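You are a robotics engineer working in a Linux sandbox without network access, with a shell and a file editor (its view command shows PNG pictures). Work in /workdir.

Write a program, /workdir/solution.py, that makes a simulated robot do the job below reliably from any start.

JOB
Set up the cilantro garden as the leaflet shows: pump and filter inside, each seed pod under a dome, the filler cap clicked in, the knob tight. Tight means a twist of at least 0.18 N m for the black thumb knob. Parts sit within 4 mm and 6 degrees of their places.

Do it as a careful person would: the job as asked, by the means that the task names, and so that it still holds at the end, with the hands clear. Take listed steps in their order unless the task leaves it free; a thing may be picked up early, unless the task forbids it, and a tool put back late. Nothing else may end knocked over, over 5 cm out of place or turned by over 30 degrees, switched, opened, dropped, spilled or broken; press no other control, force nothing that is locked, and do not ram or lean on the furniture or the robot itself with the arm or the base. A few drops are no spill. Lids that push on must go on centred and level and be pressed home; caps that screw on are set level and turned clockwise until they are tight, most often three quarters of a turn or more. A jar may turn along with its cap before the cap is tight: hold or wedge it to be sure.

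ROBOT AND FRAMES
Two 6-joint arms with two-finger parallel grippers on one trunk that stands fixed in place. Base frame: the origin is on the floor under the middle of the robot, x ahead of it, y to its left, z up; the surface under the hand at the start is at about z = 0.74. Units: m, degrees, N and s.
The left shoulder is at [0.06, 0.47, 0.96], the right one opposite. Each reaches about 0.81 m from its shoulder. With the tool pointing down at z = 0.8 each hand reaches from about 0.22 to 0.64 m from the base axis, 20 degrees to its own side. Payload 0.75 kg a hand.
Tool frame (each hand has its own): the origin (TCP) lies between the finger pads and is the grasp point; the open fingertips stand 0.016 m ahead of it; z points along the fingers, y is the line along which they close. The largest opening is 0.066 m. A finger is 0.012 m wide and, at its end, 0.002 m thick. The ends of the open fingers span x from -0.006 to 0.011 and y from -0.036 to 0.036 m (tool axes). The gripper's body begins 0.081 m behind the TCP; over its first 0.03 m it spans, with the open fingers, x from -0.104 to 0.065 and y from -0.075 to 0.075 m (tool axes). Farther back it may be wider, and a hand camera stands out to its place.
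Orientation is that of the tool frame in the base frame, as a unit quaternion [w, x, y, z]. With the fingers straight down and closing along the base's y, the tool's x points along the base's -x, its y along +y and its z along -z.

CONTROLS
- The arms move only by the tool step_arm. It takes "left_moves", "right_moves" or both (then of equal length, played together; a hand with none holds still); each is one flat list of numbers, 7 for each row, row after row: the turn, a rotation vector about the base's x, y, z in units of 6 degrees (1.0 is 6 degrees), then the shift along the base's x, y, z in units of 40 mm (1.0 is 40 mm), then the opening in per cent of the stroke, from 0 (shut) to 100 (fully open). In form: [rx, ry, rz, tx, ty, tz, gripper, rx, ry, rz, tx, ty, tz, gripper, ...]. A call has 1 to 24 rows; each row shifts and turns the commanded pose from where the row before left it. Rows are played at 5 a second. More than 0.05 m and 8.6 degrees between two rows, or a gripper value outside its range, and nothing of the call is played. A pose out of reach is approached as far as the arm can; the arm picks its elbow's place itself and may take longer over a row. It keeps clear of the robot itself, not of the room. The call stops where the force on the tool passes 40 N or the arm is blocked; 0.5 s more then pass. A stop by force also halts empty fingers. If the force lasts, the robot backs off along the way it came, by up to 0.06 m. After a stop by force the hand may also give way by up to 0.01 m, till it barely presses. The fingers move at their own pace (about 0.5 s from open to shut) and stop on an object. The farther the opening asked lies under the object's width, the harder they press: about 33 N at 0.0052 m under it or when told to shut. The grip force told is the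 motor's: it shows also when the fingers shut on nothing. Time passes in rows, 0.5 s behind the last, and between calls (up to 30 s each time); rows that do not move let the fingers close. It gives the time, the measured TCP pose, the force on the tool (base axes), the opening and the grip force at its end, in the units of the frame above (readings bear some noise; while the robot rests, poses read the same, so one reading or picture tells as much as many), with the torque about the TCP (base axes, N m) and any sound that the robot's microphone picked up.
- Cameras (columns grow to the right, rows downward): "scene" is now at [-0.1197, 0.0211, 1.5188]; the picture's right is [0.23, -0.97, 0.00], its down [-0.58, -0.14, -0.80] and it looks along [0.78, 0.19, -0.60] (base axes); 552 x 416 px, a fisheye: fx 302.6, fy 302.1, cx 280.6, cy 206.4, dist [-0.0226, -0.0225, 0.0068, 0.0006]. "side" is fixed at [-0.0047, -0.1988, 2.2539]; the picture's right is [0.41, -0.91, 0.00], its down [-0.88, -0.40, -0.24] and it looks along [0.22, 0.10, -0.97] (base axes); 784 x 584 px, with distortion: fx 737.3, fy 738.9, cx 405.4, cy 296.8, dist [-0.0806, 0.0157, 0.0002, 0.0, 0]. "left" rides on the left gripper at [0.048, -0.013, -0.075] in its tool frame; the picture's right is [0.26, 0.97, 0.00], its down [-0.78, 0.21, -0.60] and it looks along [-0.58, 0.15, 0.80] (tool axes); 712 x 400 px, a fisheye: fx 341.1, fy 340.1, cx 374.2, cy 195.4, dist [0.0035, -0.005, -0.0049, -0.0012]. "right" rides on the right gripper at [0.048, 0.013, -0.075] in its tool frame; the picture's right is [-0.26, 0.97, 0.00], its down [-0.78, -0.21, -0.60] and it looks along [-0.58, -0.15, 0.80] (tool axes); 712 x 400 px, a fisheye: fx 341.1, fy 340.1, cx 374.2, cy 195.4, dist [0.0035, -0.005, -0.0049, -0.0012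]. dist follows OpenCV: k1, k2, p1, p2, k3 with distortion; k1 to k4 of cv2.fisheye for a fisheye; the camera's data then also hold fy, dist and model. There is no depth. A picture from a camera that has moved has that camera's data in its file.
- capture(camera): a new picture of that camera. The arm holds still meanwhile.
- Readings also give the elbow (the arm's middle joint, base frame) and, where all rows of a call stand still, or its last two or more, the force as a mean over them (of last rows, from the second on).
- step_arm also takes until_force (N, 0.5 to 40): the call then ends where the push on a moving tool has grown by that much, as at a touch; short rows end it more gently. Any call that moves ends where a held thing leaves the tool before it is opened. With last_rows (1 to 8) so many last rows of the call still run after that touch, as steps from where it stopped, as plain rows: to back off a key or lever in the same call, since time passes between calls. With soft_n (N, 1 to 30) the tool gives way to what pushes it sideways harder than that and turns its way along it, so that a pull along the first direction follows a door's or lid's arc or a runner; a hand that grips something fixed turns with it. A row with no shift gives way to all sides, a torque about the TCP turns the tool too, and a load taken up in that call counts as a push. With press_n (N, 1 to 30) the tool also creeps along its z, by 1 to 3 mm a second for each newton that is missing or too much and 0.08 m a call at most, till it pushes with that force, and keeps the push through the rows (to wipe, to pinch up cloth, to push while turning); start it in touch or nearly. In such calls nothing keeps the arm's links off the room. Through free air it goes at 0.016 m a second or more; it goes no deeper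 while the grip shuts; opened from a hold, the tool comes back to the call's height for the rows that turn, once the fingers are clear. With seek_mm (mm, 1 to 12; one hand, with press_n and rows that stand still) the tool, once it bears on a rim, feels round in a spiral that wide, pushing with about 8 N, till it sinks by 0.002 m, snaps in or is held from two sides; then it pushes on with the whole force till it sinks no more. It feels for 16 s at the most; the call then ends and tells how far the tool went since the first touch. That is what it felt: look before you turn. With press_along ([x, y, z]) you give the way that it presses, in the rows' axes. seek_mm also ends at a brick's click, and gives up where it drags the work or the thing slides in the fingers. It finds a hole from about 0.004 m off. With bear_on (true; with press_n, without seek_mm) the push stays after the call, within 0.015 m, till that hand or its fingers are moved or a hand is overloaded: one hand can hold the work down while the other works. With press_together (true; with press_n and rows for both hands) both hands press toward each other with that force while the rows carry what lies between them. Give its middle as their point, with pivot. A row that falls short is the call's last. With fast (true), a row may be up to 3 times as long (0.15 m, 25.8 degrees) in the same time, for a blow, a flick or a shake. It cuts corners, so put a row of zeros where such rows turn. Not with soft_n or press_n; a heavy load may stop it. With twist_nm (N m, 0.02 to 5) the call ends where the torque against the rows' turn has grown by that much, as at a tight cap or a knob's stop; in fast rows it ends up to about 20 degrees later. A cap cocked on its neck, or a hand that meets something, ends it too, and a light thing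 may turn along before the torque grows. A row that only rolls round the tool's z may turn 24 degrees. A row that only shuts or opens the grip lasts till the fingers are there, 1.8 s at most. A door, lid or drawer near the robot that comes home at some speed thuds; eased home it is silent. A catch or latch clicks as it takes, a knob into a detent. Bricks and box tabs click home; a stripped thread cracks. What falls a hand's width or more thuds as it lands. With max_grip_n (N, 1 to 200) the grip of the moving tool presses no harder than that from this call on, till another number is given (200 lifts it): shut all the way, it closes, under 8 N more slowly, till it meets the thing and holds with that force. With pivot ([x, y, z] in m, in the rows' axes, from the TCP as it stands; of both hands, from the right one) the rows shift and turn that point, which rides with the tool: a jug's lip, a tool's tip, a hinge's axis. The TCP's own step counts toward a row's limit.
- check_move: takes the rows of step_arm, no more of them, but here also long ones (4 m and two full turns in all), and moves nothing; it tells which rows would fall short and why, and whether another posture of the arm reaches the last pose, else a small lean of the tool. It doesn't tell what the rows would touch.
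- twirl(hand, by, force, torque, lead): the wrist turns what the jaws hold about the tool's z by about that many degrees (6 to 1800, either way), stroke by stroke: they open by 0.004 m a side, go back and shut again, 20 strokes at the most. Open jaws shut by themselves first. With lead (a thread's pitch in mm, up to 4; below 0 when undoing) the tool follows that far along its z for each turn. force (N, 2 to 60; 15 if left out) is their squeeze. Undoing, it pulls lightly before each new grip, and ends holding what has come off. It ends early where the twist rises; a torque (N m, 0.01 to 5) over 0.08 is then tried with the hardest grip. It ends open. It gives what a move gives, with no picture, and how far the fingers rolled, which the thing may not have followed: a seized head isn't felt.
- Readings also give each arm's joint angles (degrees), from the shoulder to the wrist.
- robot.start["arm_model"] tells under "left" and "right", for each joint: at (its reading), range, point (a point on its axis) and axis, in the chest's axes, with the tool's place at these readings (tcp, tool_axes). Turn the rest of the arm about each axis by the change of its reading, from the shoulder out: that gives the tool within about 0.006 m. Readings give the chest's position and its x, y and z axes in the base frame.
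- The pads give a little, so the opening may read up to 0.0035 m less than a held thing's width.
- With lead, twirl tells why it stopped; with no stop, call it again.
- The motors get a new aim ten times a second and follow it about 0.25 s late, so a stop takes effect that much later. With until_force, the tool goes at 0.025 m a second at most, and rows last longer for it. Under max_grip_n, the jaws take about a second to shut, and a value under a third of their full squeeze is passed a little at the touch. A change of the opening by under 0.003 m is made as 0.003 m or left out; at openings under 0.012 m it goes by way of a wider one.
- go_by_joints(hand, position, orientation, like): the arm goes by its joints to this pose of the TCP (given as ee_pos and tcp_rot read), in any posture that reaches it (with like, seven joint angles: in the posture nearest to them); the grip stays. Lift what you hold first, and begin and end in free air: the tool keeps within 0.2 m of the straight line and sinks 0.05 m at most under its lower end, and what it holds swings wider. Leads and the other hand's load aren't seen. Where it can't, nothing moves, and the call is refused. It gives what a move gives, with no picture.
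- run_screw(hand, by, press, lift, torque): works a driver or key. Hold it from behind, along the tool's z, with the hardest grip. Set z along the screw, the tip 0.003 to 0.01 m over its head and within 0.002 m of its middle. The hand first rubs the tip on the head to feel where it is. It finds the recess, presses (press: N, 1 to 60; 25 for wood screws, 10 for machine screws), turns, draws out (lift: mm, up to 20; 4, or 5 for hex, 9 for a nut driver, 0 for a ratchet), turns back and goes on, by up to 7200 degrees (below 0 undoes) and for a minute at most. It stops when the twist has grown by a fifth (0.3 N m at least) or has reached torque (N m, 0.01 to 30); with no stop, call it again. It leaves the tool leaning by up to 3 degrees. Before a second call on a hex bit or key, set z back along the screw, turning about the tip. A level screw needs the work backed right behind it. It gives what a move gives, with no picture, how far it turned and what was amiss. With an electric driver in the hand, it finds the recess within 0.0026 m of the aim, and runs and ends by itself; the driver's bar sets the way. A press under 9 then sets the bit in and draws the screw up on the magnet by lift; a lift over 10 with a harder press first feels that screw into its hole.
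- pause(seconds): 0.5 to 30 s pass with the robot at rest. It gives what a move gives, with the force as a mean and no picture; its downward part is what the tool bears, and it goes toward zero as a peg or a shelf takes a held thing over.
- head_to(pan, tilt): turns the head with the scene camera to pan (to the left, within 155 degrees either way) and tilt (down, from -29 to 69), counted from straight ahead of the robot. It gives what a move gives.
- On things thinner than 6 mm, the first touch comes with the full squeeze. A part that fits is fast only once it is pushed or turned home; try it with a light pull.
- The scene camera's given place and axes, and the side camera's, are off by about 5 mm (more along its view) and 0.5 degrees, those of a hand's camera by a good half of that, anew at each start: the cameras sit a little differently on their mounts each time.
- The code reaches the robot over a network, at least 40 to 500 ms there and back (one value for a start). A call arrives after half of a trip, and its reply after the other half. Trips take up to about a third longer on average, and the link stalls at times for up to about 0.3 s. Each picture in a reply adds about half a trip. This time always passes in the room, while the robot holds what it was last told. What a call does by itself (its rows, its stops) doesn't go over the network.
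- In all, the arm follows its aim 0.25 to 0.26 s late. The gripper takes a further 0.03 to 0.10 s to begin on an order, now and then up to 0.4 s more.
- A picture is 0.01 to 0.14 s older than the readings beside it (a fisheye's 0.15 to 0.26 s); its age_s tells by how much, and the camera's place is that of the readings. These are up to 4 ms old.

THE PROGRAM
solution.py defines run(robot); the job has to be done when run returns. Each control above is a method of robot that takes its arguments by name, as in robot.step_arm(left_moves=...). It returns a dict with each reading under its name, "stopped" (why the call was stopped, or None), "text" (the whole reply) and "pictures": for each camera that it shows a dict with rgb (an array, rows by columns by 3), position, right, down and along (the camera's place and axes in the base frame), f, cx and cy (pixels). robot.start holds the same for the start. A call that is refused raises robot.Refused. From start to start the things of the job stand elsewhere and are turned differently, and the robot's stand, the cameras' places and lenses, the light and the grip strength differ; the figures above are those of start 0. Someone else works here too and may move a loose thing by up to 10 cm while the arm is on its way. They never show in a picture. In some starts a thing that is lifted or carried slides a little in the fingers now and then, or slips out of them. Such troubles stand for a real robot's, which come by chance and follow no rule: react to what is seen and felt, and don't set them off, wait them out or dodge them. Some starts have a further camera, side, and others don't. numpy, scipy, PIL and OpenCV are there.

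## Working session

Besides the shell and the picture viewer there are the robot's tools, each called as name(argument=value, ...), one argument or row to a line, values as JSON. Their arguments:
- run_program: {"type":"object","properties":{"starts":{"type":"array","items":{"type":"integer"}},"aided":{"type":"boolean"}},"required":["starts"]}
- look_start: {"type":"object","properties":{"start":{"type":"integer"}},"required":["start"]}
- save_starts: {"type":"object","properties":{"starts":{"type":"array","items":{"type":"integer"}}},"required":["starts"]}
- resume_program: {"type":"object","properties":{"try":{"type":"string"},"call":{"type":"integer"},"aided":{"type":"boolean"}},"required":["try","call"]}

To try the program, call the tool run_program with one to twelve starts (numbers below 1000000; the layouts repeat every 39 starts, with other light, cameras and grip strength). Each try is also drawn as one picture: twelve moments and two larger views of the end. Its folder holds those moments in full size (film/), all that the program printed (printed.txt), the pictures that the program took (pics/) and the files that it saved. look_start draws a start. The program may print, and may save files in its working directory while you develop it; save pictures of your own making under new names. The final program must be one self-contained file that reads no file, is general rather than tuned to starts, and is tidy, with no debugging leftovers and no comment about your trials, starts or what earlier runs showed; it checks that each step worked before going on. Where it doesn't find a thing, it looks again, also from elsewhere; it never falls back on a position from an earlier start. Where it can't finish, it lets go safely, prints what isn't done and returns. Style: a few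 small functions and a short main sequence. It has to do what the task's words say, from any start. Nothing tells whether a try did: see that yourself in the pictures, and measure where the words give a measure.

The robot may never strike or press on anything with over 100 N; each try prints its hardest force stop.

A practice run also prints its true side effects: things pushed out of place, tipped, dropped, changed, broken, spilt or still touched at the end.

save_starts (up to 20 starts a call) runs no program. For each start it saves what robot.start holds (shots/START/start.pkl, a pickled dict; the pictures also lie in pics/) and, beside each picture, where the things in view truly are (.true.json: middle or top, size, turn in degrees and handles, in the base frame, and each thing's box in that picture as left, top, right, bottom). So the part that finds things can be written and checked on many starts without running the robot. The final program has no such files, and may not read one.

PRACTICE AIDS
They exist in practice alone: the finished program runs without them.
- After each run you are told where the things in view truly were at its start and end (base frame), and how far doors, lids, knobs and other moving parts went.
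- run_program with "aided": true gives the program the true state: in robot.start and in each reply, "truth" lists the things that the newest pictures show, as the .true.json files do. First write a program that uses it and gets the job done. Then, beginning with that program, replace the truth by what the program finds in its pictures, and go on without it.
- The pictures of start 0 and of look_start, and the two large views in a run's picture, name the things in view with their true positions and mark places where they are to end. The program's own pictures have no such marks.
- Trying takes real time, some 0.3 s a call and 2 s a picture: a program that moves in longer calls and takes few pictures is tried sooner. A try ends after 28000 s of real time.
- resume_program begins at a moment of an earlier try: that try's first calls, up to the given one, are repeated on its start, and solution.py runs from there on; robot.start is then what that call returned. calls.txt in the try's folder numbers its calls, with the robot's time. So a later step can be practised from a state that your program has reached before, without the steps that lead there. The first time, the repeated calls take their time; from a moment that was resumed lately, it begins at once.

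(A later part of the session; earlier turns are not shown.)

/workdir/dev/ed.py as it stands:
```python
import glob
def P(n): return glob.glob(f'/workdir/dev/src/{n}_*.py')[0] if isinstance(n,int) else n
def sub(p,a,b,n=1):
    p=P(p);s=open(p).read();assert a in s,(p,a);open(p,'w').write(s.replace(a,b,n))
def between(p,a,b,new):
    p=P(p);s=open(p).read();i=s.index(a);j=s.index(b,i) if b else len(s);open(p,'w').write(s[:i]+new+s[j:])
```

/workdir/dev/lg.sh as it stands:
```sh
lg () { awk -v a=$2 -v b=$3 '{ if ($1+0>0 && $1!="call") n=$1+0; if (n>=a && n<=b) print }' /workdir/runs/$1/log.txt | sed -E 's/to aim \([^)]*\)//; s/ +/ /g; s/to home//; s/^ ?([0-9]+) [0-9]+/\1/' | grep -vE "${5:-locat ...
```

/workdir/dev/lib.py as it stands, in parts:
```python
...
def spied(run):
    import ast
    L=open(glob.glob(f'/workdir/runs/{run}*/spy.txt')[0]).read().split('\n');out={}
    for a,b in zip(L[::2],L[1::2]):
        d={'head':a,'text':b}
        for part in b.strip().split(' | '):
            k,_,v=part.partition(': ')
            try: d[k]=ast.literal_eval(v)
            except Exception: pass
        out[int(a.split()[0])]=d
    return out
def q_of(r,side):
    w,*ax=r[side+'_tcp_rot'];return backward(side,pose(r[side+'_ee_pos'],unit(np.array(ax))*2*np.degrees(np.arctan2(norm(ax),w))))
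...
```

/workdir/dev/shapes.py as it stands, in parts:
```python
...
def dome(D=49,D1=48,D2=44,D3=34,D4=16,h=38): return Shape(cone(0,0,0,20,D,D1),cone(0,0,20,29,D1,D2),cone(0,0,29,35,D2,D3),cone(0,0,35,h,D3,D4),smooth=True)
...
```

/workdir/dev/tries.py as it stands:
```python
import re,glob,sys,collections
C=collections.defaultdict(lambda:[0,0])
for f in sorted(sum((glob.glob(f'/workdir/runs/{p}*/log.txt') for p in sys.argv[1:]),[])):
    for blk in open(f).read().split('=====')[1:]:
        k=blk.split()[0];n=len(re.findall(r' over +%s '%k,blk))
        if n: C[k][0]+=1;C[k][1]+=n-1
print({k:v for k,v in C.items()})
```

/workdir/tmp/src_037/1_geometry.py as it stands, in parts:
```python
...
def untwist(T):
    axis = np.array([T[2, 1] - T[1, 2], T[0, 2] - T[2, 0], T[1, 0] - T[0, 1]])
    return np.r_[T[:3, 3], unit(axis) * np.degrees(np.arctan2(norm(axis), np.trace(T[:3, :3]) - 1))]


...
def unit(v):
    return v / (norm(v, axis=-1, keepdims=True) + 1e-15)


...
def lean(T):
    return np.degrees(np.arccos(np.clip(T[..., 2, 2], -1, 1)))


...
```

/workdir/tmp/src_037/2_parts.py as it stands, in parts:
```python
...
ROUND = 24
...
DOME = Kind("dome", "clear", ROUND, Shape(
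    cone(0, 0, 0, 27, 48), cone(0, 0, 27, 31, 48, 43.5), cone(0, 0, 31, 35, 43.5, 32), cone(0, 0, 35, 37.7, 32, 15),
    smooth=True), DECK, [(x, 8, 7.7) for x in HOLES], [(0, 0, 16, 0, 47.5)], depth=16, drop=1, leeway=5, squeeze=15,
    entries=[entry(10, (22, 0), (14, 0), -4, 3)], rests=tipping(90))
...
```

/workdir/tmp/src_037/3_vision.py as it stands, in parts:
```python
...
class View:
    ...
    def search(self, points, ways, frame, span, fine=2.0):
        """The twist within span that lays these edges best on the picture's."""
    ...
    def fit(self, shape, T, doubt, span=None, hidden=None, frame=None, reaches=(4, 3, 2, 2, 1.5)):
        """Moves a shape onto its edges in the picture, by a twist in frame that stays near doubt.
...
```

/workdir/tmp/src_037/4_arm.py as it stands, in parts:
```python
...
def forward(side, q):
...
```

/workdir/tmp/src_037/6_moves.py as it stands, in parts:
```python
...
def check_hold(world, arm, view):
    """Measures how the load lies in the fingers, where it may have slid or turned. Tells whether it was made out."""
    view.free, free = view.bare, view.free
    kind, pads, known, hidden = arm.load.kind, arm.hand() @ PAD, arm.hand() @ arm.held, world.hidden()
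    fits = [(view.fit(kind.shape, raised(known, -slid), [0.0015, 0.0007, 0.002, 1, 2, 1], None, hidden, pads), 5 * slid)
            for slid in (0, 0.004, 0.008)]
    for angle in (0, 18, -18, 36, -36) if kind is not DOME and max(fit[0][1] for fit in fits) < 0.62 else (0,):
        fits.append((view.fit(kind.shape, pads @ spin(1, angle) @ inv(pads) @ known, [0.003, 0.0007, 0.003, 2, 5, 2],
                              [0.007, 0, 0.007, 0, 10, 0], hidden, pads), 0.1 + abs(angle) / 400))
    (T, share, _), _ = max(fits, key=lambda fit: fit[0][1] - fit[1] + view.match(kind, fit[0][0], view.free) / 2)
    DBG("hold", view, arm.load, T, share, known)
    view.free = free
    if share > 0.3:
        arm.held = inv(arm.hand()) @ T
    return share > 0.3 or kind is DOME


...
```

```bash
cd /workdir/dev; . ~/.env; for d in ../runs/037_start*; do echo "== ${d##*/}: $(grep -E 'Trouble|Stopped|Not done|set up|Traceback|REFUSED' $d/log.txt | cut -c1-90 | tr '\n' ';') fine: $(grep -E ' fine ' $d/log.txt | tail -1 | grep -oE 'tz [0-9.-]+') snaps $(grep -c snap $d/log.txt) $(grep END $d/log.txt)"; done; python tries.py 037
```

```text
== 037_start118: Trouble: the dome does not sit right;The garden is set up.; fine: tz 0.01 snaps 1 END call 832 clock 1332 real time 3117 cpu 135
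== 037_start15: The garden is set up.; fine: tz 0.38 snaps 1 END call 720 clock 1174 real time 2819 cpu 114
== 037_start17: Trouble: the pump slipped out of the fingers;Trouble: the dome did not go in;Trouble: the dome slipped out of the fingers;The garden is set up.; fine: tz 0.43 snaps 1 END call 858 clock 1480 real time 3175 cpu 172
== 037_start20: The garden is set up.; fine: tz 0.36 snaps 1 END call 738 clock 1225 real time 3020 cpu 123
== 037_start21: The garden is set up.; fine: tz 0.37 snaps 1 END call 700 clock 1210 real time 2696 cpu 111
== 037_start22: Trouble: there is no way to move the lamp;Trouble: there is no way to move the lamp;Trouble: there is no way to move the lamp;Trouble: there is no way to move the lamp;Trouble: there is no way to move the lamp;Trouble: there is no way to move the lamp;Trouble: there is no way to move the lamp;Stopped: there is no way to move the lamp;Not done: lamp, knob, tightening the knob; fine:  snaps 1 END call 571 clock 1007 real time 2175 cpu 130
== 037_start51: The garden is set up.; fine: tz 0.37 snaps 1 END call 707 clock 1236 real time 3010 cpu 122
== 037_start52: Trouble: the pod is not where it was;The garden is set up.; fine: tz 0.39 snaps 1 END call 727 clock 1544 real time 3178 cpu 152
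== 037_start53: Trouble: the deck slipped out of the fingers;Trouble: the pod lies askew in the fingers;Trouble: the knob lies askew in the fingers;The garden is set up.; fine: tz 0.36 snaps 1 END call 832 clock 1342 real time 3068 cpu 147
== 037_start55: Trouble: the pod lies askew in the fingers;Trouble: the pod lies askew in the fingers;Trouble: the pod lies askew in the fingers;Trouble: the fingers missed the lamp;Trouble: the fingers missed the lamp;Trouble: the fingers missed the lamp;Trouble: the fingers missed the lamp;The garden is set up.; fine: tz 0.35 snaps 1 END call 1011 clock 1746 real time 3641 cpu 188
== 037_start58: Trouble: the pod lies askew in the fingers;Trouble: the pod lies askew in the fingers;The garden is set up.; fine: tz 0.36 snaps 1 END call 832 clock 1642 real time 3178 cpu 135
== 037_start89: Trouble: the knob lies askew in the fingers;The garden is set up.; fine: tz 0.42 snaps 1 END call 752 clock 1241 real time 2891 cpu 132
{'pump': [12, 0], 'filter': [12, 1], 'deck': [12, 5], 'basket': [48, 0], 'pod': [48, 0], 'dome': [50, 51], 'gauge': [12, 3], 'cap': [12, 0], 'post': [12, 1], 'lamp': [11, 6], 'knob': [12, 0]}
```

```bash
cd /workdir/dev; . ~/.env; . lg.sh; grep -E " (turn|fine) " ../runs/037_start118/log.txt | cut -c1-110 | tail -14; for r in 53 55 58 89; do echo == $r; grep -B5 "askew" ../runs/037_start$r/log.txt | grep -E "plan|grip|hold|over| in " | sed -E 's/to aim \([^)]*\)//; s/ +/ /g' | cut -c1-130; done
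```

```text
 792  1282 turn    2043 <265 35 967 y-32 l177> gap 27.7 tz 0.09 [-0.7 -0.1  0.9]
 799  1298 turn    2177 <266 35 968 y128 l178> gap 28.9 tz -0.11 [ 1.  -1.7  1.1]
 814  1314 fine    -58 <271 32 963 y174 l180> gap 28.5 tz 0.24 [ 0.  -1.2  6.3]
 815  1315 fine    -55 <271 32 963 y171 l180> gap 28.5 tz 0.27 [-0.6 -0.4  7.5]
 816  1316 fine    -52 <270 32 964 y168 l180> gap 28.5 tz 0.28 [-0.8 -1.6  6.9]
 817  1316 fine    -49 <270 31 963 y166 l180> gap 28.5 tz 0.34 [-0.1 -2.2  6.1]
 818  1317 fine    -46 <269 31 963 y163 l180> gap 28.9 tz 0.26 [-1.5 -0.2  4.7]
 819  1318 fine    -43 <268 31 963 y159 l180> gap 28.9 tz 0.26 [-0.7 -0.6  7.2]
 820  1319 fine    -40 <268 31 963 y156 l180> gap 28.9 tz 0.34 [-0.8 -1.5  3.8]
 821  1320 fine    -37 <268 31 963 y154 l180> gap 28.9 tz 0.24 [0.8 0.8 2.5]
 822  1320 fine    -34 <268 32 963 y151 l180> gap 28.9 tz 0.24 [-1.1  2.1  1.4]
 823  1322 fine    -31 <268 32 963 y147 l180> gap 28.9 tz 0.16 [-0.8  2.1  2.2]
 824  1322 fine    -28 <268 31 963 y145 l180> gap 28.5 tz 0.12 [-2.1  0.9  1.8]
 825  1323 fine    -25 <268 31 963 y142 l180> gap 28.1 tz 0.01 [-1.7  2.6  4.1]
== 53
 419 634 plan pod <610 -365 740 y1 l0> cost 3.6 ('right', '<605 -361 785 y-44 l160>', 0.0255)
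 429 649 grip pod right gap 24.4 grip 14.1 [-3.2 0.1 0.2 | -0.4 0.4 0.3]
 433 656 hold pod share 0.88 [-14.3 -7.1 3.8 | -8.2 17.1 -0.1]
Trouble: the pod lies askew in the fingers
 679 1062 hold knob share 0.79 [-0.2 0.0 0.5 | 0.1 0.6 0.0]
 683 1067 over knob to home (0.0 -0.1 19.1 | 0.3 -0.2 -0.3) gap 27.3 F [ 3. -3.3 0.8] 
 684 1069 in knob to home (1.3 -1.5 13.6 | -0.8 -1.3 0.1) gap 27.3 F [ 0.61 -1.2 11.7 ] 
 687 1071 hold knob share 0.81 [-6.3 2.2 0.1 | 5.5 19.3 -0.1]
Trouble: the knob lies askew in the fingers
== 55
 385 638 plan pod <662 -243 740 y-1 l0> cost 4.4 ('right', '<655 -243 785 y-1 l160>', 0.0255)
 393 650 grip pod right gap 24.1 grip 14.4 [0.4 0.0 0.1 | -0.1 0.0 0.1]
 397 658 hold pod share 0.95 [-12.7 -4.7 3.5 | -6.2 17.1 -0.0]
Trouble: the pod lies askew in the fingers
 429 712 plan pod <543 -265 740 y0 l0> cost 3.7 ('right', '<540 -259 785 y-60 l160>', 0.0255)
 436 724 grip pod right gap 24.4 grip 14.9 [1.6 -0.5 -0.2 | -0.0 -0.2 0.0]
 440 731 hold pod share 0.85 [-12.3 -4.3 4.1 | -6.1 17.3 0.1]
Trouble: the pod lies askew in the fingers
 471 785 plan pod <539 -250 750 y5 l86> cost 7.6 ('right', '<542 -292 762 y-85 l134>', 0.0255)
 478 797 grip pod right gap 24.6 grip 15.2 [0.4 1.4 -0.5 | 0.3 0.1 0.1]
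 483 807 hold pod share 0.84 [10.8 6.3 1.6 | 9.0 -15.1 0.3]
Trouble: the pod lies askew in the fingers
== 58
 394 756 plan pod <579 -167 740 y-2 l0> cost 3.7 ('right', '<572 -167 785 y-2 l160>', 0.0255)
 401 769 grip pod right gap 24.5 grip 13.6 [2.5 -0.3 0.6 | -0.1 -0.4 -0.3]
 405 776 hold pod share 0.93 [-13.2 -7.0 4.9 | -9.2 18.5 0.0]
Trouble: the pod lies askew in the fingers
 439 844 plan pod <506 -185 750 y25 l86> cost 8.1 ('right', '<523 -223 762 y-65 l134>', 0.0255)
 448 860 grip pod right gap 24.5 grip 12.9 [1.2 -0.2 2.0 | -0.1 -0.3 -0.4]
 453 872 hold pod share 0.78 [-5.8 11.0 2.0 | 15.4 9.0 -0.8]
Trouble: the pod lies askew in the fingers
== 89
 615 984 grip knob left gap 27.0 grip 31.3 [-0.2 -1.1 0.8 | -0.3 0.2 -0.3]
 619 991 hold knob share 0.87 [8.0 -0.5 2.6 | -0.6 -37.1 -0.3]
Trouble: the knob lies askew in the fingers
```

```bash
cd /workdir/dev; . ~/.env; python sh.py 037_start53 433 037_start55:397 037_start55:440 037_start55:483 037_start58:405 037_start58:453 037_start89:619 037_start53:687 s=2 c=440x380 k=4
```

```text
(no output)
```

View /workdir/tmp/m.png

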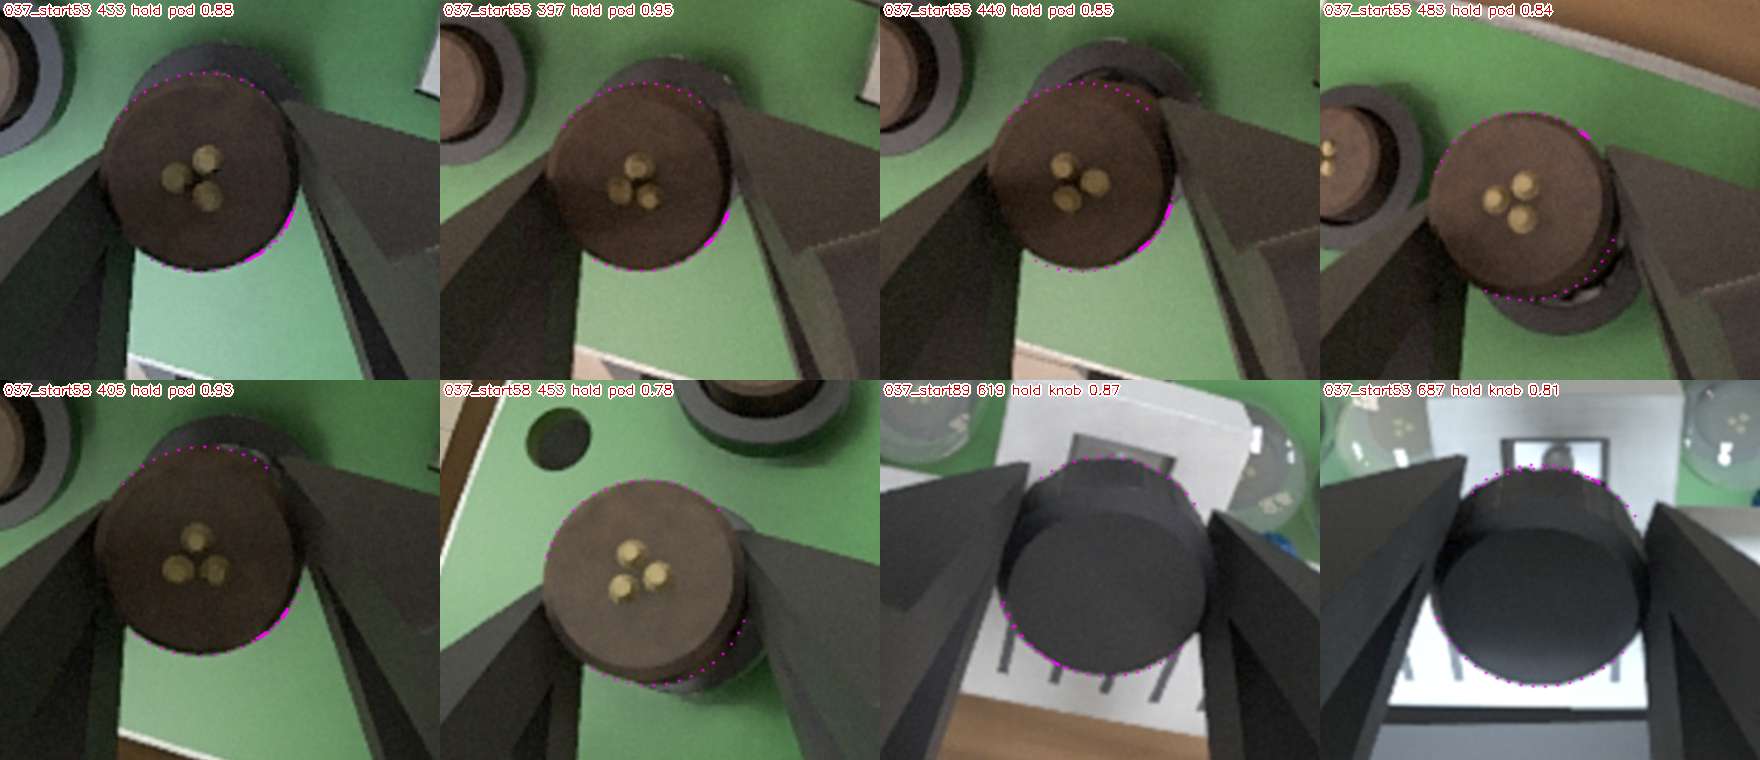

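```bash
cd /workdir/dev; . ~/.env; python - <<'E'
from ed import *
sub(6,"if kind is not DOME and max(fit[0][1] for fit in fits) < 0.62 else (0,)","if len(kind.turns) < ROUND and max(fit[0][1] for fit in fits) < 0.62 else (0,)")
E
for d in ../runs/037_start*; do echo "${d##*/}: grip $(grep -E 'grip +knob' $d/log.txt | grep -oE 'grip [0-9.]+' | tail -1) turns $(grep -E ' turn ' $d/log.txt | sed -E 's/.* turn +([0-9-]+) <[0-9]+ [0-9-]+ ([0-9]+).*tz ([0-9.-]+).*/\1:\2:\3/' | tr '\n' ' ') | fine $(grep -E ' fine ' $d/log.txt | grep -oE 'tz [0-9.-]+' | cut -c4- | tr '\n' ' ')"; done
```

```text
037_start118: grip grip 24.7 turns 282:971:0.10 575:969:0.05 869:967:0.04 1163:968:0.06 1456:967:0.02 1750:967:0.07 2043:967:0.09 2177:968:-0.11  | fine 0.24 0.27 0.28 0.34 0.26 0.26 0.34 0.24 0.24 0.16 0.12 0.01 
037_start15: grip grip 33.1 turns 163:970:0.04 457:972:0.07 750:971:0.05 1044:970:0.07 1337:969:0.08 1631:969:0.11 1925:969:0.10 2192:967:-0.07  | fine 0.33 0.38 
037_start17: grip grip 33.0 turns 130:971:0.07 424:972:0.06 718:971:0.08 1011:970:0.07 1305:970:0.12 1600:967:0.07 1894:968:0.07 2187:968:0.29 2190:967:-0.34  | fine 0.08 0.11 0.33 0.33 0.43 
037_start20: grip grip 25.1 turns 172:970:0.10 465:972:0.05 758:970:0.09 1052:969:0.10 1346:969:0.08 1640:968:0.10 1933:967:0.11 2184:967:-0.21  | fine 0.06 0.02 0.31 0.34 0.36 
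037_start21: grip grip 32.0 turns 135:974:0.09 428:970:0.09 721:970:0.07 1014:967:0.08 1308:969:0.05 1601:968:0.09 1895:968:0.08 2188:966:0.24 2194:968:-0.24  | fine 0.07 0.33 0.37 
037_start22: grip  turns  | fine 
037_start51: grip grip 23.8 turns 10:971:0.08 303:972:0.06 597:969:0.09 891:968:0.08 1185:969:0.11 1478:968:0.06 1772:966:0.08 2067:966:0.09 2176:967:-0.21  | fine 0.11 0.22 0.28 0.27 0.31 0.34 0.37 
037_start52: grip grip 33.1 turns 138:971:0.08 431:970:0.07 725:970:0.08 1019:969:0.08 1313:966:0.08 1607:968:0.08 1901:967:0.10 2177:965:-0.05  | fine 0.39 
037_start53: grip grip 25.2 turns 145:970:0.02 439:969:0.11 733:970:0.07 1026:970:0.09 1320:968:0.08 1614:968:0.07 1908:967:0.07 2186:967:-0.08  | fine 0.11 0.18 0.14 0.29 0.34 0.36 
037_start55: grip grip 25.7 turns 281:971:0.04 575:971:0.04 869:971:0.09 1163:970:0.06 1457:969:0.10 1750:966:0.07 2043:966:0.07 2180:968:-0.20  | fine 0.29 0.29 0.35 
037_start58: grip grip 21.9 turns 160:971:0.08 454:971:0.08 748:970:0.09 1042:970:0.08 1335:969:0.08 1628:968:0.09 1922:969:0.07 2210:969:-0.18  | fine 0.09 0.08 0.06 0.17 0.36 
037_start89: grip grip 30.8 turns 20:971:0.06 313:970:0.08 607:970:0.06 901:971:0.06 1195:970:0.07 1489:968:0.04 1783:968:0.05 2077:967:0.03 2184:967:-0.01  | fine 0.24 0.28 0.30 0.35 0.42 
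```

```bash
cd /workdir/dev; . ~/.env; python - <<'E'
import re,glob
for f in sorted(glob.glob('../runs/037_start*/log.txt')):
    L=open(f).read().split('\n');out=[];cur=None
    for l in L:
        m=re.search(r'plan +dome.*cost ([\d.]+) \(\'(\w+)\', \'<.* y(\S+) l(\d+)>',l)
        if m: out.append('\n   %s l%s:'%(m[2][0],m[4]))
        m=re.search(r'hold +dome share ([\d.]+)',l)
        if m: out.append(' h'+m[1][1:])
        m=re.search(r' in +dome to home \(([^)]*)\).*F \[([^\]]*)\]',l)
        if m:
            v=[float(x) for x in m[1].replace('|','').split()];out.append(' (%.0f %.0f %.0f F%.0f)'%(*v[:3],float(m[2].split()[2])))
    s=''.join(out);print(f[8:-8],''.join('\n'+x for x in s.split('\n') if x.count(' h')>1))
E
```

```text
037_start118 
   r l160: h.43 (9 5 11 F2) h.49 (8 4 10 F2) h.43 (3 4 16 F4) h.54 (10 4 8 F3) (8 5 6 F6) h.65 (7 -0 2 F3) (5 1 1 F4)
   r l180: h.55 (-1 -2 8 F2) h.54 (1 -2 8 F2) h.58 (4 -1 10 F2) h.51 (-0 0 8 F2) h.56 (-1 -1 0 F5) (-0 -1 0 F7)
037_start15 
   r l180: h.63 (-0 -0 8 F2) h.56 (-0 -2 8 F2) h.60 (0 -3 8 F1) h.56 (1 0 7 F3) (0 0 -0 F4)
   r l180: h.59 (2 -2 9 F4) h.57 (2 -2 8 F2) h.53 (2 -4 9 F-0) h.57 (4 -5 9 F4) h.56 (-2 -2 -0 F3) (-1 -1 -0 F7)
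   r l150: h.59 (-0 2 9 F3) h.59 (-2 -0 7 F-1) (-2 -1 1 F4)
037_start17 
   r l180: h.62 (2 -2 8 F3) h.56 (3 -0 8 F6) h.64 (3 -2 7 F7) h.60 (5 -3 8 F1) h.63 (-3 3 8 F3) h.59 (4 -2 9 F4) h.54
   l l180: h.49 (-2 0 1 F1) (-2 0 0 F9) h.58
   r l130: h.64 (-9 2 5 F4) (-9 1 5 F8) h.71 (1 0 0 F4) (1 0 0 F4)
037_start20 
   r l150: h.66 (2 -0 9 F5) h.61 (2 1 8 F8) h.58 (2 0 10 F1) h.63 (-1 -0 3 F-1) (1 1 2 F5)
037_start21 
   r l180: h.67 (1 -3 8 F4) h.62 (0 -2 8 F3) h.63 (2 -3 9 F3) h.59 (4 -5 9 F3) h.66 (0 0 0 F1) (1 0 -0 F6)
   r l180: h.67 (-1 -2 -1 F5) (-0 -1 -1 F7) h.52
037_start22 
037_start51 
   r l180: h.56 (0 -0 9 F3) h.51 (0 -1 9 F4) h.54 (-0 -4 8 F2) h.53 (0 1 8 F3) (-1 1 -1 F2)
037_start52 
   r l180: h.59 (4 3 8 F7) h.52 (-0 -0 5 F1) (-1 -1 -1 F1)
   r l170: h.52 (0 0 9 F4) h.55 (1 0 8 F2) h.51 (1 -2 8 F3) h.51 (0 1 9 F1) h.55 (-2 1 9 F3) h.44 (-0 -0 6 F-1) (-0 -1 2 F2)
037_start53 
037_start55 
   r l180: h.57 (1 -2 8 F1) h.54 (0 -2 8 F0) h.53 (1 -3 10 F2) h.55 (0 1 8 F0) h.66 (-0 0 2 F4) (0 -0 1 F6)
   r l140: h.63 (-4 5 6 F5) (-3 6 5 F6) h.54 (-4 7 6 F7) (-3 6 6 F6) h.59 (-5 4 3 F2) (-4 4 2 F4) h.58 (-4 3 3 F5) (-4 4 3 F4) h.57 (-7 3 -1 F3) (-6 3 -1 F1) h.55 (-4 2 1 F1) (-4 2 -1 F1)
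037_start58 
037_start89 
   r l150: h.70 (2 -2 9 F1) h.71 (-1 -2 0 F0) (-0 -1 0 F4)
   r l180: h.55 (-0 -0 8 F4) h.65 (-2 -0 2 F1) (-2 0 1 F4)
   r l170: h.60 (2 -3 8 F8) h.64 (1 -2 7 F9) h.76 (0 -5 -1 F-0) (1 -4 -3 F6)
```

```bash
cd /workdir/dev; . ~/.env; cat > t11.py <<'E'
from lib import *
import re
rows=[]
for f in sorted(glob.glob('../runs/03[67]_start*/log.txt')):
    run=f[8:-8];S=spied(run+'/');L=open(f).read().split('\n');ov=None;k=0
    for i,l in enumerate(L):
        m=re.search(r'plan +dome.*\(\'(\w+)\'',l)
        if m: side=m[1];k=0
        m=re.search(r'^ *(\d+) +\d+ over +dome to home \(([^)]*)\) to aim \(([^)]*)\)',l)
        if m: ov=int(m[1]),[float(x) for x in m[3].replace('|','').split()]
        m=re.search(r'^ *(\d+) +\d+ in +dome to home \(([^)]*)\)',l)
        if m and ov:
            A,B=(forward(side,q_of(S[n],side)) for n in (ov[0],int(m[1])));v=[float(x) for x in m[2].replace('|','').split()]
            w=untwist(A@inv(B))[3:];low=np.cross(w,[0,0,1])  # direction that is lowered
            lt=B[:3,:3].T@low
            rows.append((run[2:],k,side[0],round(B[1,3]*1e3),round(lean(B)),round(np.degrees(np.arctan2(low[1],low[0]))),round(np.degrees(np.arctan2(lt[1],lt[0]))),v[2],ov[1][2],round((B-A)[:2,3]@unit(low[:2])*1e3,1)));ov=None;k+=1
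pickle.dump(rows,open('../tmp/dome.pkl','wb'))
R=[r for r in rows if r[1]==0]
for r in sorted(R,key=lambda r:(r[2],r[4]>=175,r[6])): print(*r,'FAIL' if r[7]>5.5 else '',end=' | ')
E
sed -i 's#runs/{run}\*/spy#runs/{run}*/spy#' lib.py; python - <<'E'
import re
s=open('/workdir/dev/lib.py').read()
s=s.replace("glob.glob(f'/workdir/runs/{run}*/spy.txt')[0]","(glob.glob(f'/workdir/runs/{run}/spy.txt')+glob.glob(f'/workdir/runs/{run}*/spy.txt'))[0]")
open('/workdir/dev/lib.py','w').write(s)
E
python t11.py | sed 's/_start/_/g'
```

```text
7_17 0 l -27 178 167 -46 0.8 0.3 -11.7  | 7_118 0 l 86 178 -65 179 4.7 0.5 -13.3  | 7_15 0 r 97 149 33 -147 8.9 -0.2 -10.8 FAIL | 6_82 0 r 94 150 15 -129 8.9 -0.5 -11.3 FAIL | 6_81 0 r 141 151 -30 -90 2.3 -0.1 -12.1  | 7_53 0 r 145 151 -35 -87 2.5 0.0 -13.8  | 6_18 0 r 139 152 -35 -78 -0.8 -0.3 -10.0  | 6_82 0 r 149 149 -44 -76 0.5 -1.7 -13.3  | 6_82 0 r 99 160 -44 -74 8.4 -1.3 -12.7 FAIL | 7_21 0 r 150 152 -43 -74 -0.4 0.1 -10.5  | 7_22 0 r 72 161 149 -48 -1.4 2.9 -13.1  | 7_118 0 r 80 161 144 -44 10.7 -1.6 -22.5 FAIL | 7_17 0 r 89 142 149 -39 5.4 -0.2 -20.0  | 6_18 0 r -35 166 -37 -16 -0.0 0.6 -11.4  | 6_82 0 r -13 174 -41 -15 9.5 -0.6 -20.9 FAIL | 7_22 0 r -36 170 -137 15 3.0 -0.8 -13.3  | 7_20 0 r -32 167 -130 19 -0.0 0.5 -9.3  | 6_89 0 r -37 168 -168 29 0.5 0.3 -8.3  | 7_55 0 r 87 140 15 34 5.7 -1.5 -15.1 FAIL | 7_89 0 r -42 163 176 47 7.6 -0.3 -14.0 FAIL | 6_81 0 r -32 169 43 48 5.6 -0.4 -12.1 FAIL | 7_17 0 r 152 151 -176 72 -0.5 0.1 -14.2  | 7_22 0 r 136 155 -179 73 0.3 -0.1 -10.7  | 7_89 0 r 76 172 179 73 0.3 -0.9 -10.8  | 6_17 0 r 147 150 -176 74 0.4 0.2 -15.9  | 7_21 0 r 98 166 -175 75 2.8 0.9 -11.1  | 7_51 0 r 143 150 173 81 0.1 1.1 -9.7  | 7_58 0 r 146 151 165 83 0.2 2.5 -14.1  | 6_18 0 r 81 162 159 87 9.1 -1.9 -19.6 FAIL | 6_89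 0 r 132 151 163 87 2.1 0.2 -9.8  | 7_52 0 r 146 151 170 88 0.1 -0.7 -12.8  | 7_15 0 r 149 151 169 89 0.2 2.0 -12.6  | 7_55 0 r 143 150 163 89 3.2 -0.8 -11.7  | 6_16 0 r 144 149 163 91 8.9 0.9 -14.0 FAIL | 7_118 0 r 143 151 162 91 -0.8 -0.1 -11.4  | 7_51 0 r 89 161 161 92 -0.1 1.0 -10.2  | 7_20 0 r 142 153 169 94 8.9 -0.8 -11.3 FAIL | 6_89 0 r 138 150 154 95 14.6 -1.1 -7.3 FAIL | 6_16 0 r 89 160 151 103 9.0 -0.1 -14.8 FAIL | 7_52 0 r 90 163 156 114 0.2 0.2 -11.5  | 7_58 0 r 90 161 163 114 -0.4 -0.0 -12.7  | 7_89 0 r 131 150 149 115 8.6 1.7 -11.7 FAIL | 7_53 0 r 92 157 160 121 2.5 0.5 -14.3  | 7_20 0 r 82 172 -42 140 -0.3 2.2 -10.5  | 6_89 0 r 77 172 -123 162 0.7 -0.6 -10.4  | 6_81 0 r 86 168 -75 165 1.4 -0.5 -13.1  | 7_52 0 r -26 172 68 173 8.8 -0.6 -10.1 FAIL | 6_82 0 r -77 176 74 -177 4.1 -0.6 -11.7  | 7_89 0 r -97 180 58 -167 7.5 -1.0 -11.4 FAIL | 7_15 0 r -75 178 61 -163 7.8 -0.4 -12.6 FAIL | 7_20 0 r -89 177 49 -160 1.5 1.6 -13.2  | 6_16 0 r -82 178 -88 -17 0.5 -1.0 -12.7  | 7_52 0 r -76 176 -111 -7 7.8 -0.0 -14.8 FAIL | 6_81 0 r -85 178 -120 0 0.6 -0.9 -11.3  | 7_58 0 r -27 180 -137 10 0.3 -0.4 -10.2  | 6_17 0 r -83 178 -146 11 0.5 0.2 -11.8  | 7_55 0 r -84 179 -120 12 1.5 -0.9 -11.7  | 6_17 0 r -28 178 -133 13 -1.3 1.3 -9.9  | 7_21 0 r -22 178 -147 32 -0.7 2.1 -8.2  | 7_53 0 r -83 177 146 32 0.6 1.1 -14.5  | 6_16 0 r -31 178 -136 45 -0.8 -0.1 -9.5  | 7_22 0 r -98 179 89 58 4.8 0.5 -15.0  | 7_17 0 r -18 177 136 103 8.0 -1.9 -15.1 FAIL | 7_15 0 r -21 178 122 106 9.1 -0.0 -14.1 FAIL | 7_21 0 r -76 179 138 107 8.4 -0.0 -12.9 FAIL | 7_55 0 r -30 179 116 121 8.0 0.4 -13.8 FAIL | 7_51 0 r -81 178 128 124 1.8 1.1 -13.2  | 7_118 0 r -29 178 105 132 8.1 4.0 -16.3 FAIL | 7_17 0 r -76 179 -150 133 0.9 -1.5 -13.9  | 7_118 0 r -86 178 103 134 6.1 -1.0 -13.0 FAIL | 7_51 0 r -25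 179 128 139 9.4 -1.4 -11.5 FAIL | 6_89 0 r -95 180 56 164 2.6 -0.2 -11.6  | 7_53 0 r -27 177 -49 168 3.7 -1.3 -14.0  | 7_58 0 r -81 179 102 176 1.9 -0.6 -14.2  | 6_18 0 r -93 177 68 179 5.6 -2.0 -13.2 FAIL | 
```

```bash
cd /workdir/dev; . ~/.env; . lg.sh; n=$(grep -m1 -E "step +===== lamp" ../runs/037_start55/log.txt | awk '{print $1}'); lg 037_start55 $n 930 130 "locate (deck|tank)|route|map" | head -50; grep -m1 -E "step +===== lamp" ../runs/037_start22/log.txt; grep -m2 -E "plan +lamp|found +lamp" ../runs/037_start22/log.txt
```

```text
764 locate post share 0.92 [1.1 -1.1 -0.3 | -0.3 -0.1 -1.3]
764 seat post (0.7 1.8 -0.5 | 0.0 -0.1 -1.3) 1.9
764 step ===== lamp cpu 144
764 plan lamp <710 197 740 y-122 l0> cost 1000.0 None
764 aside lamp <710 197 740 y-122 l0> <572 328 740 y180 l0> left
769 locate lamp share 0.81 [-3.2 -0.6 0.7 | -0.1 0.2 0.0]
776 grip lamp left gap 0.0 grip 19.5 [2.5 -6.4 10.8 | -0.2 -1.3 -0.7]
Trouble: the fingers missed the lamp
786 locate lamp share 0.08 [-8.5 4.8 0.7 | -1.9 -2.8 -0.5]
786 locate lamp share 0.10 [-8.6 4.6 -1.2 | -0.8 -1.3 -1.1]
786 found lamp <674 196 740 y-123 l0> 0.88
795 found lamp <674 197 740 y-123 l0> 0.91
795 step ===== lamp cpu 155
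795 plan lamp <674 196 740 y-123 l0> cost 1000.0 None
795 aside lamp <674 196 740 y-123 l0> <572 328 740 y180 l0> left
798 locate lamp share 0.78 [-0.7 0.0 1.0 | 0.1 0.0 0.0]
804 grip lamp left gap 0.0 grip 19.8 [2.8 -5.0 9.7 | -0.6 -1.0 -0.5]
Trouble: the fingers missed the lamp
817 locate lamp share 0.72 [-7.0 8.8 -0.4 | -1.0 -1.3 1.0]
817 locate lamp share 0.68 [-7.4 6.3 -2.0 | -1.1 -2.2 1.2]
817 locate lamp share 0.59 [-8.1 8.4 -1.6 | -4.7 1.1 0.8]
817 step ===== lamp cpu 161
817 plan lamp <667 205 740 y-122 l2> cost 1000.0 None
817 aside lamp <667 205 740 y-122 l2> <572 332 740 y180 l0> left
820 locate lamp share 0.59 [-4.0 -4.7 1.1 | 0.2 -0.2 0.2]
 call 827 step_arm ['stopped in row 1 (left hand): the force on the tool passed its limit at 40 N (the readings are from after the
827 grip lamp left gap 0.0 grip 0.0 [0.9 -11.7 10.1 | -0.6 -1.3 -0.8]
Trouble: the fingers missed the lamp
840 locate lamp share 0.83 [8.5 -7.4 -0.6 | -0.2 0.4 0.7]
840 locate lamp share 0.75 [6.5 -8.6 -0.2 | 0.6 0.8 0.9]
840 locate lamp share 0.75 [5.0 -7.6 3.3 | 1.1 2.0 1.0]
840 step ===== lamp cpu 169
840 plan lamp <675 197 739 y-121 l1> cost 1000.0 None
840 aside lamp <675 197 739 y-121 l1> <572 332 740 y180 l0> left
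843 locate lamp share 0.79 [-4.2 -3.4 1.8 | -0.0 -0.2 0.0]
850 grip lamp left gap 0.0 grip 17.8 [8.4 3.6 10.5 | -1.0 -1.3 1.3]
Trouble: the fingers missed the lamp
863 locate lamp share 0.43 [-5.2 8.2 -1.5 | -2.5 -0.7 -0.8]
863 locate lamp share 0.52 [-7.4 7.4 1.9 | -1.3 -2.3 0.2]
863 locate lamp share 0.32 [-9.1 -2.6 1.8 | 0.9 0.7 0.3]
863 found lamp <656 199 740 y-120 l0> 0.87
874 found lamp <655 199 740 y-121 l0> 0.91
874 step ===== lamp cpu 179
874 plan lamp <656 199 740 y-121 l0> cost 6.1 ('left', '<650 202 760 y149 l160>', 0.044)
877 locate lamp share 0.73 [-0.7 -0.0 1.0 | 0.0 0.0 0.0]
883 grip lamp left gap 43.4 grip 24.5 [-1.0 1.2 0.1 | 0.1 0.0 -0.1]
887 hold lamp share 0.80 [-1.6 0.3 -0.8 | 0.6 2.0 0.5]
887 peek [ 0. -0.09 -0.03] -0.83
890 hold lamp share 0.79 [-0.2 -0.0 0.1 | -0.1 0.2 -0.1]
890 locate post share 0.70 [-0.2 -1.9 -0.4 | -0.4 0.2 0.0]
 520   883 step    ===== lamp cpu 96
 520   883 plan    lamp <677 79 740 y-98 l0> cost 1000.0 None
 529   904 plan    lamp <676 78 744 y-99 l2> cost 1000.0 None
```

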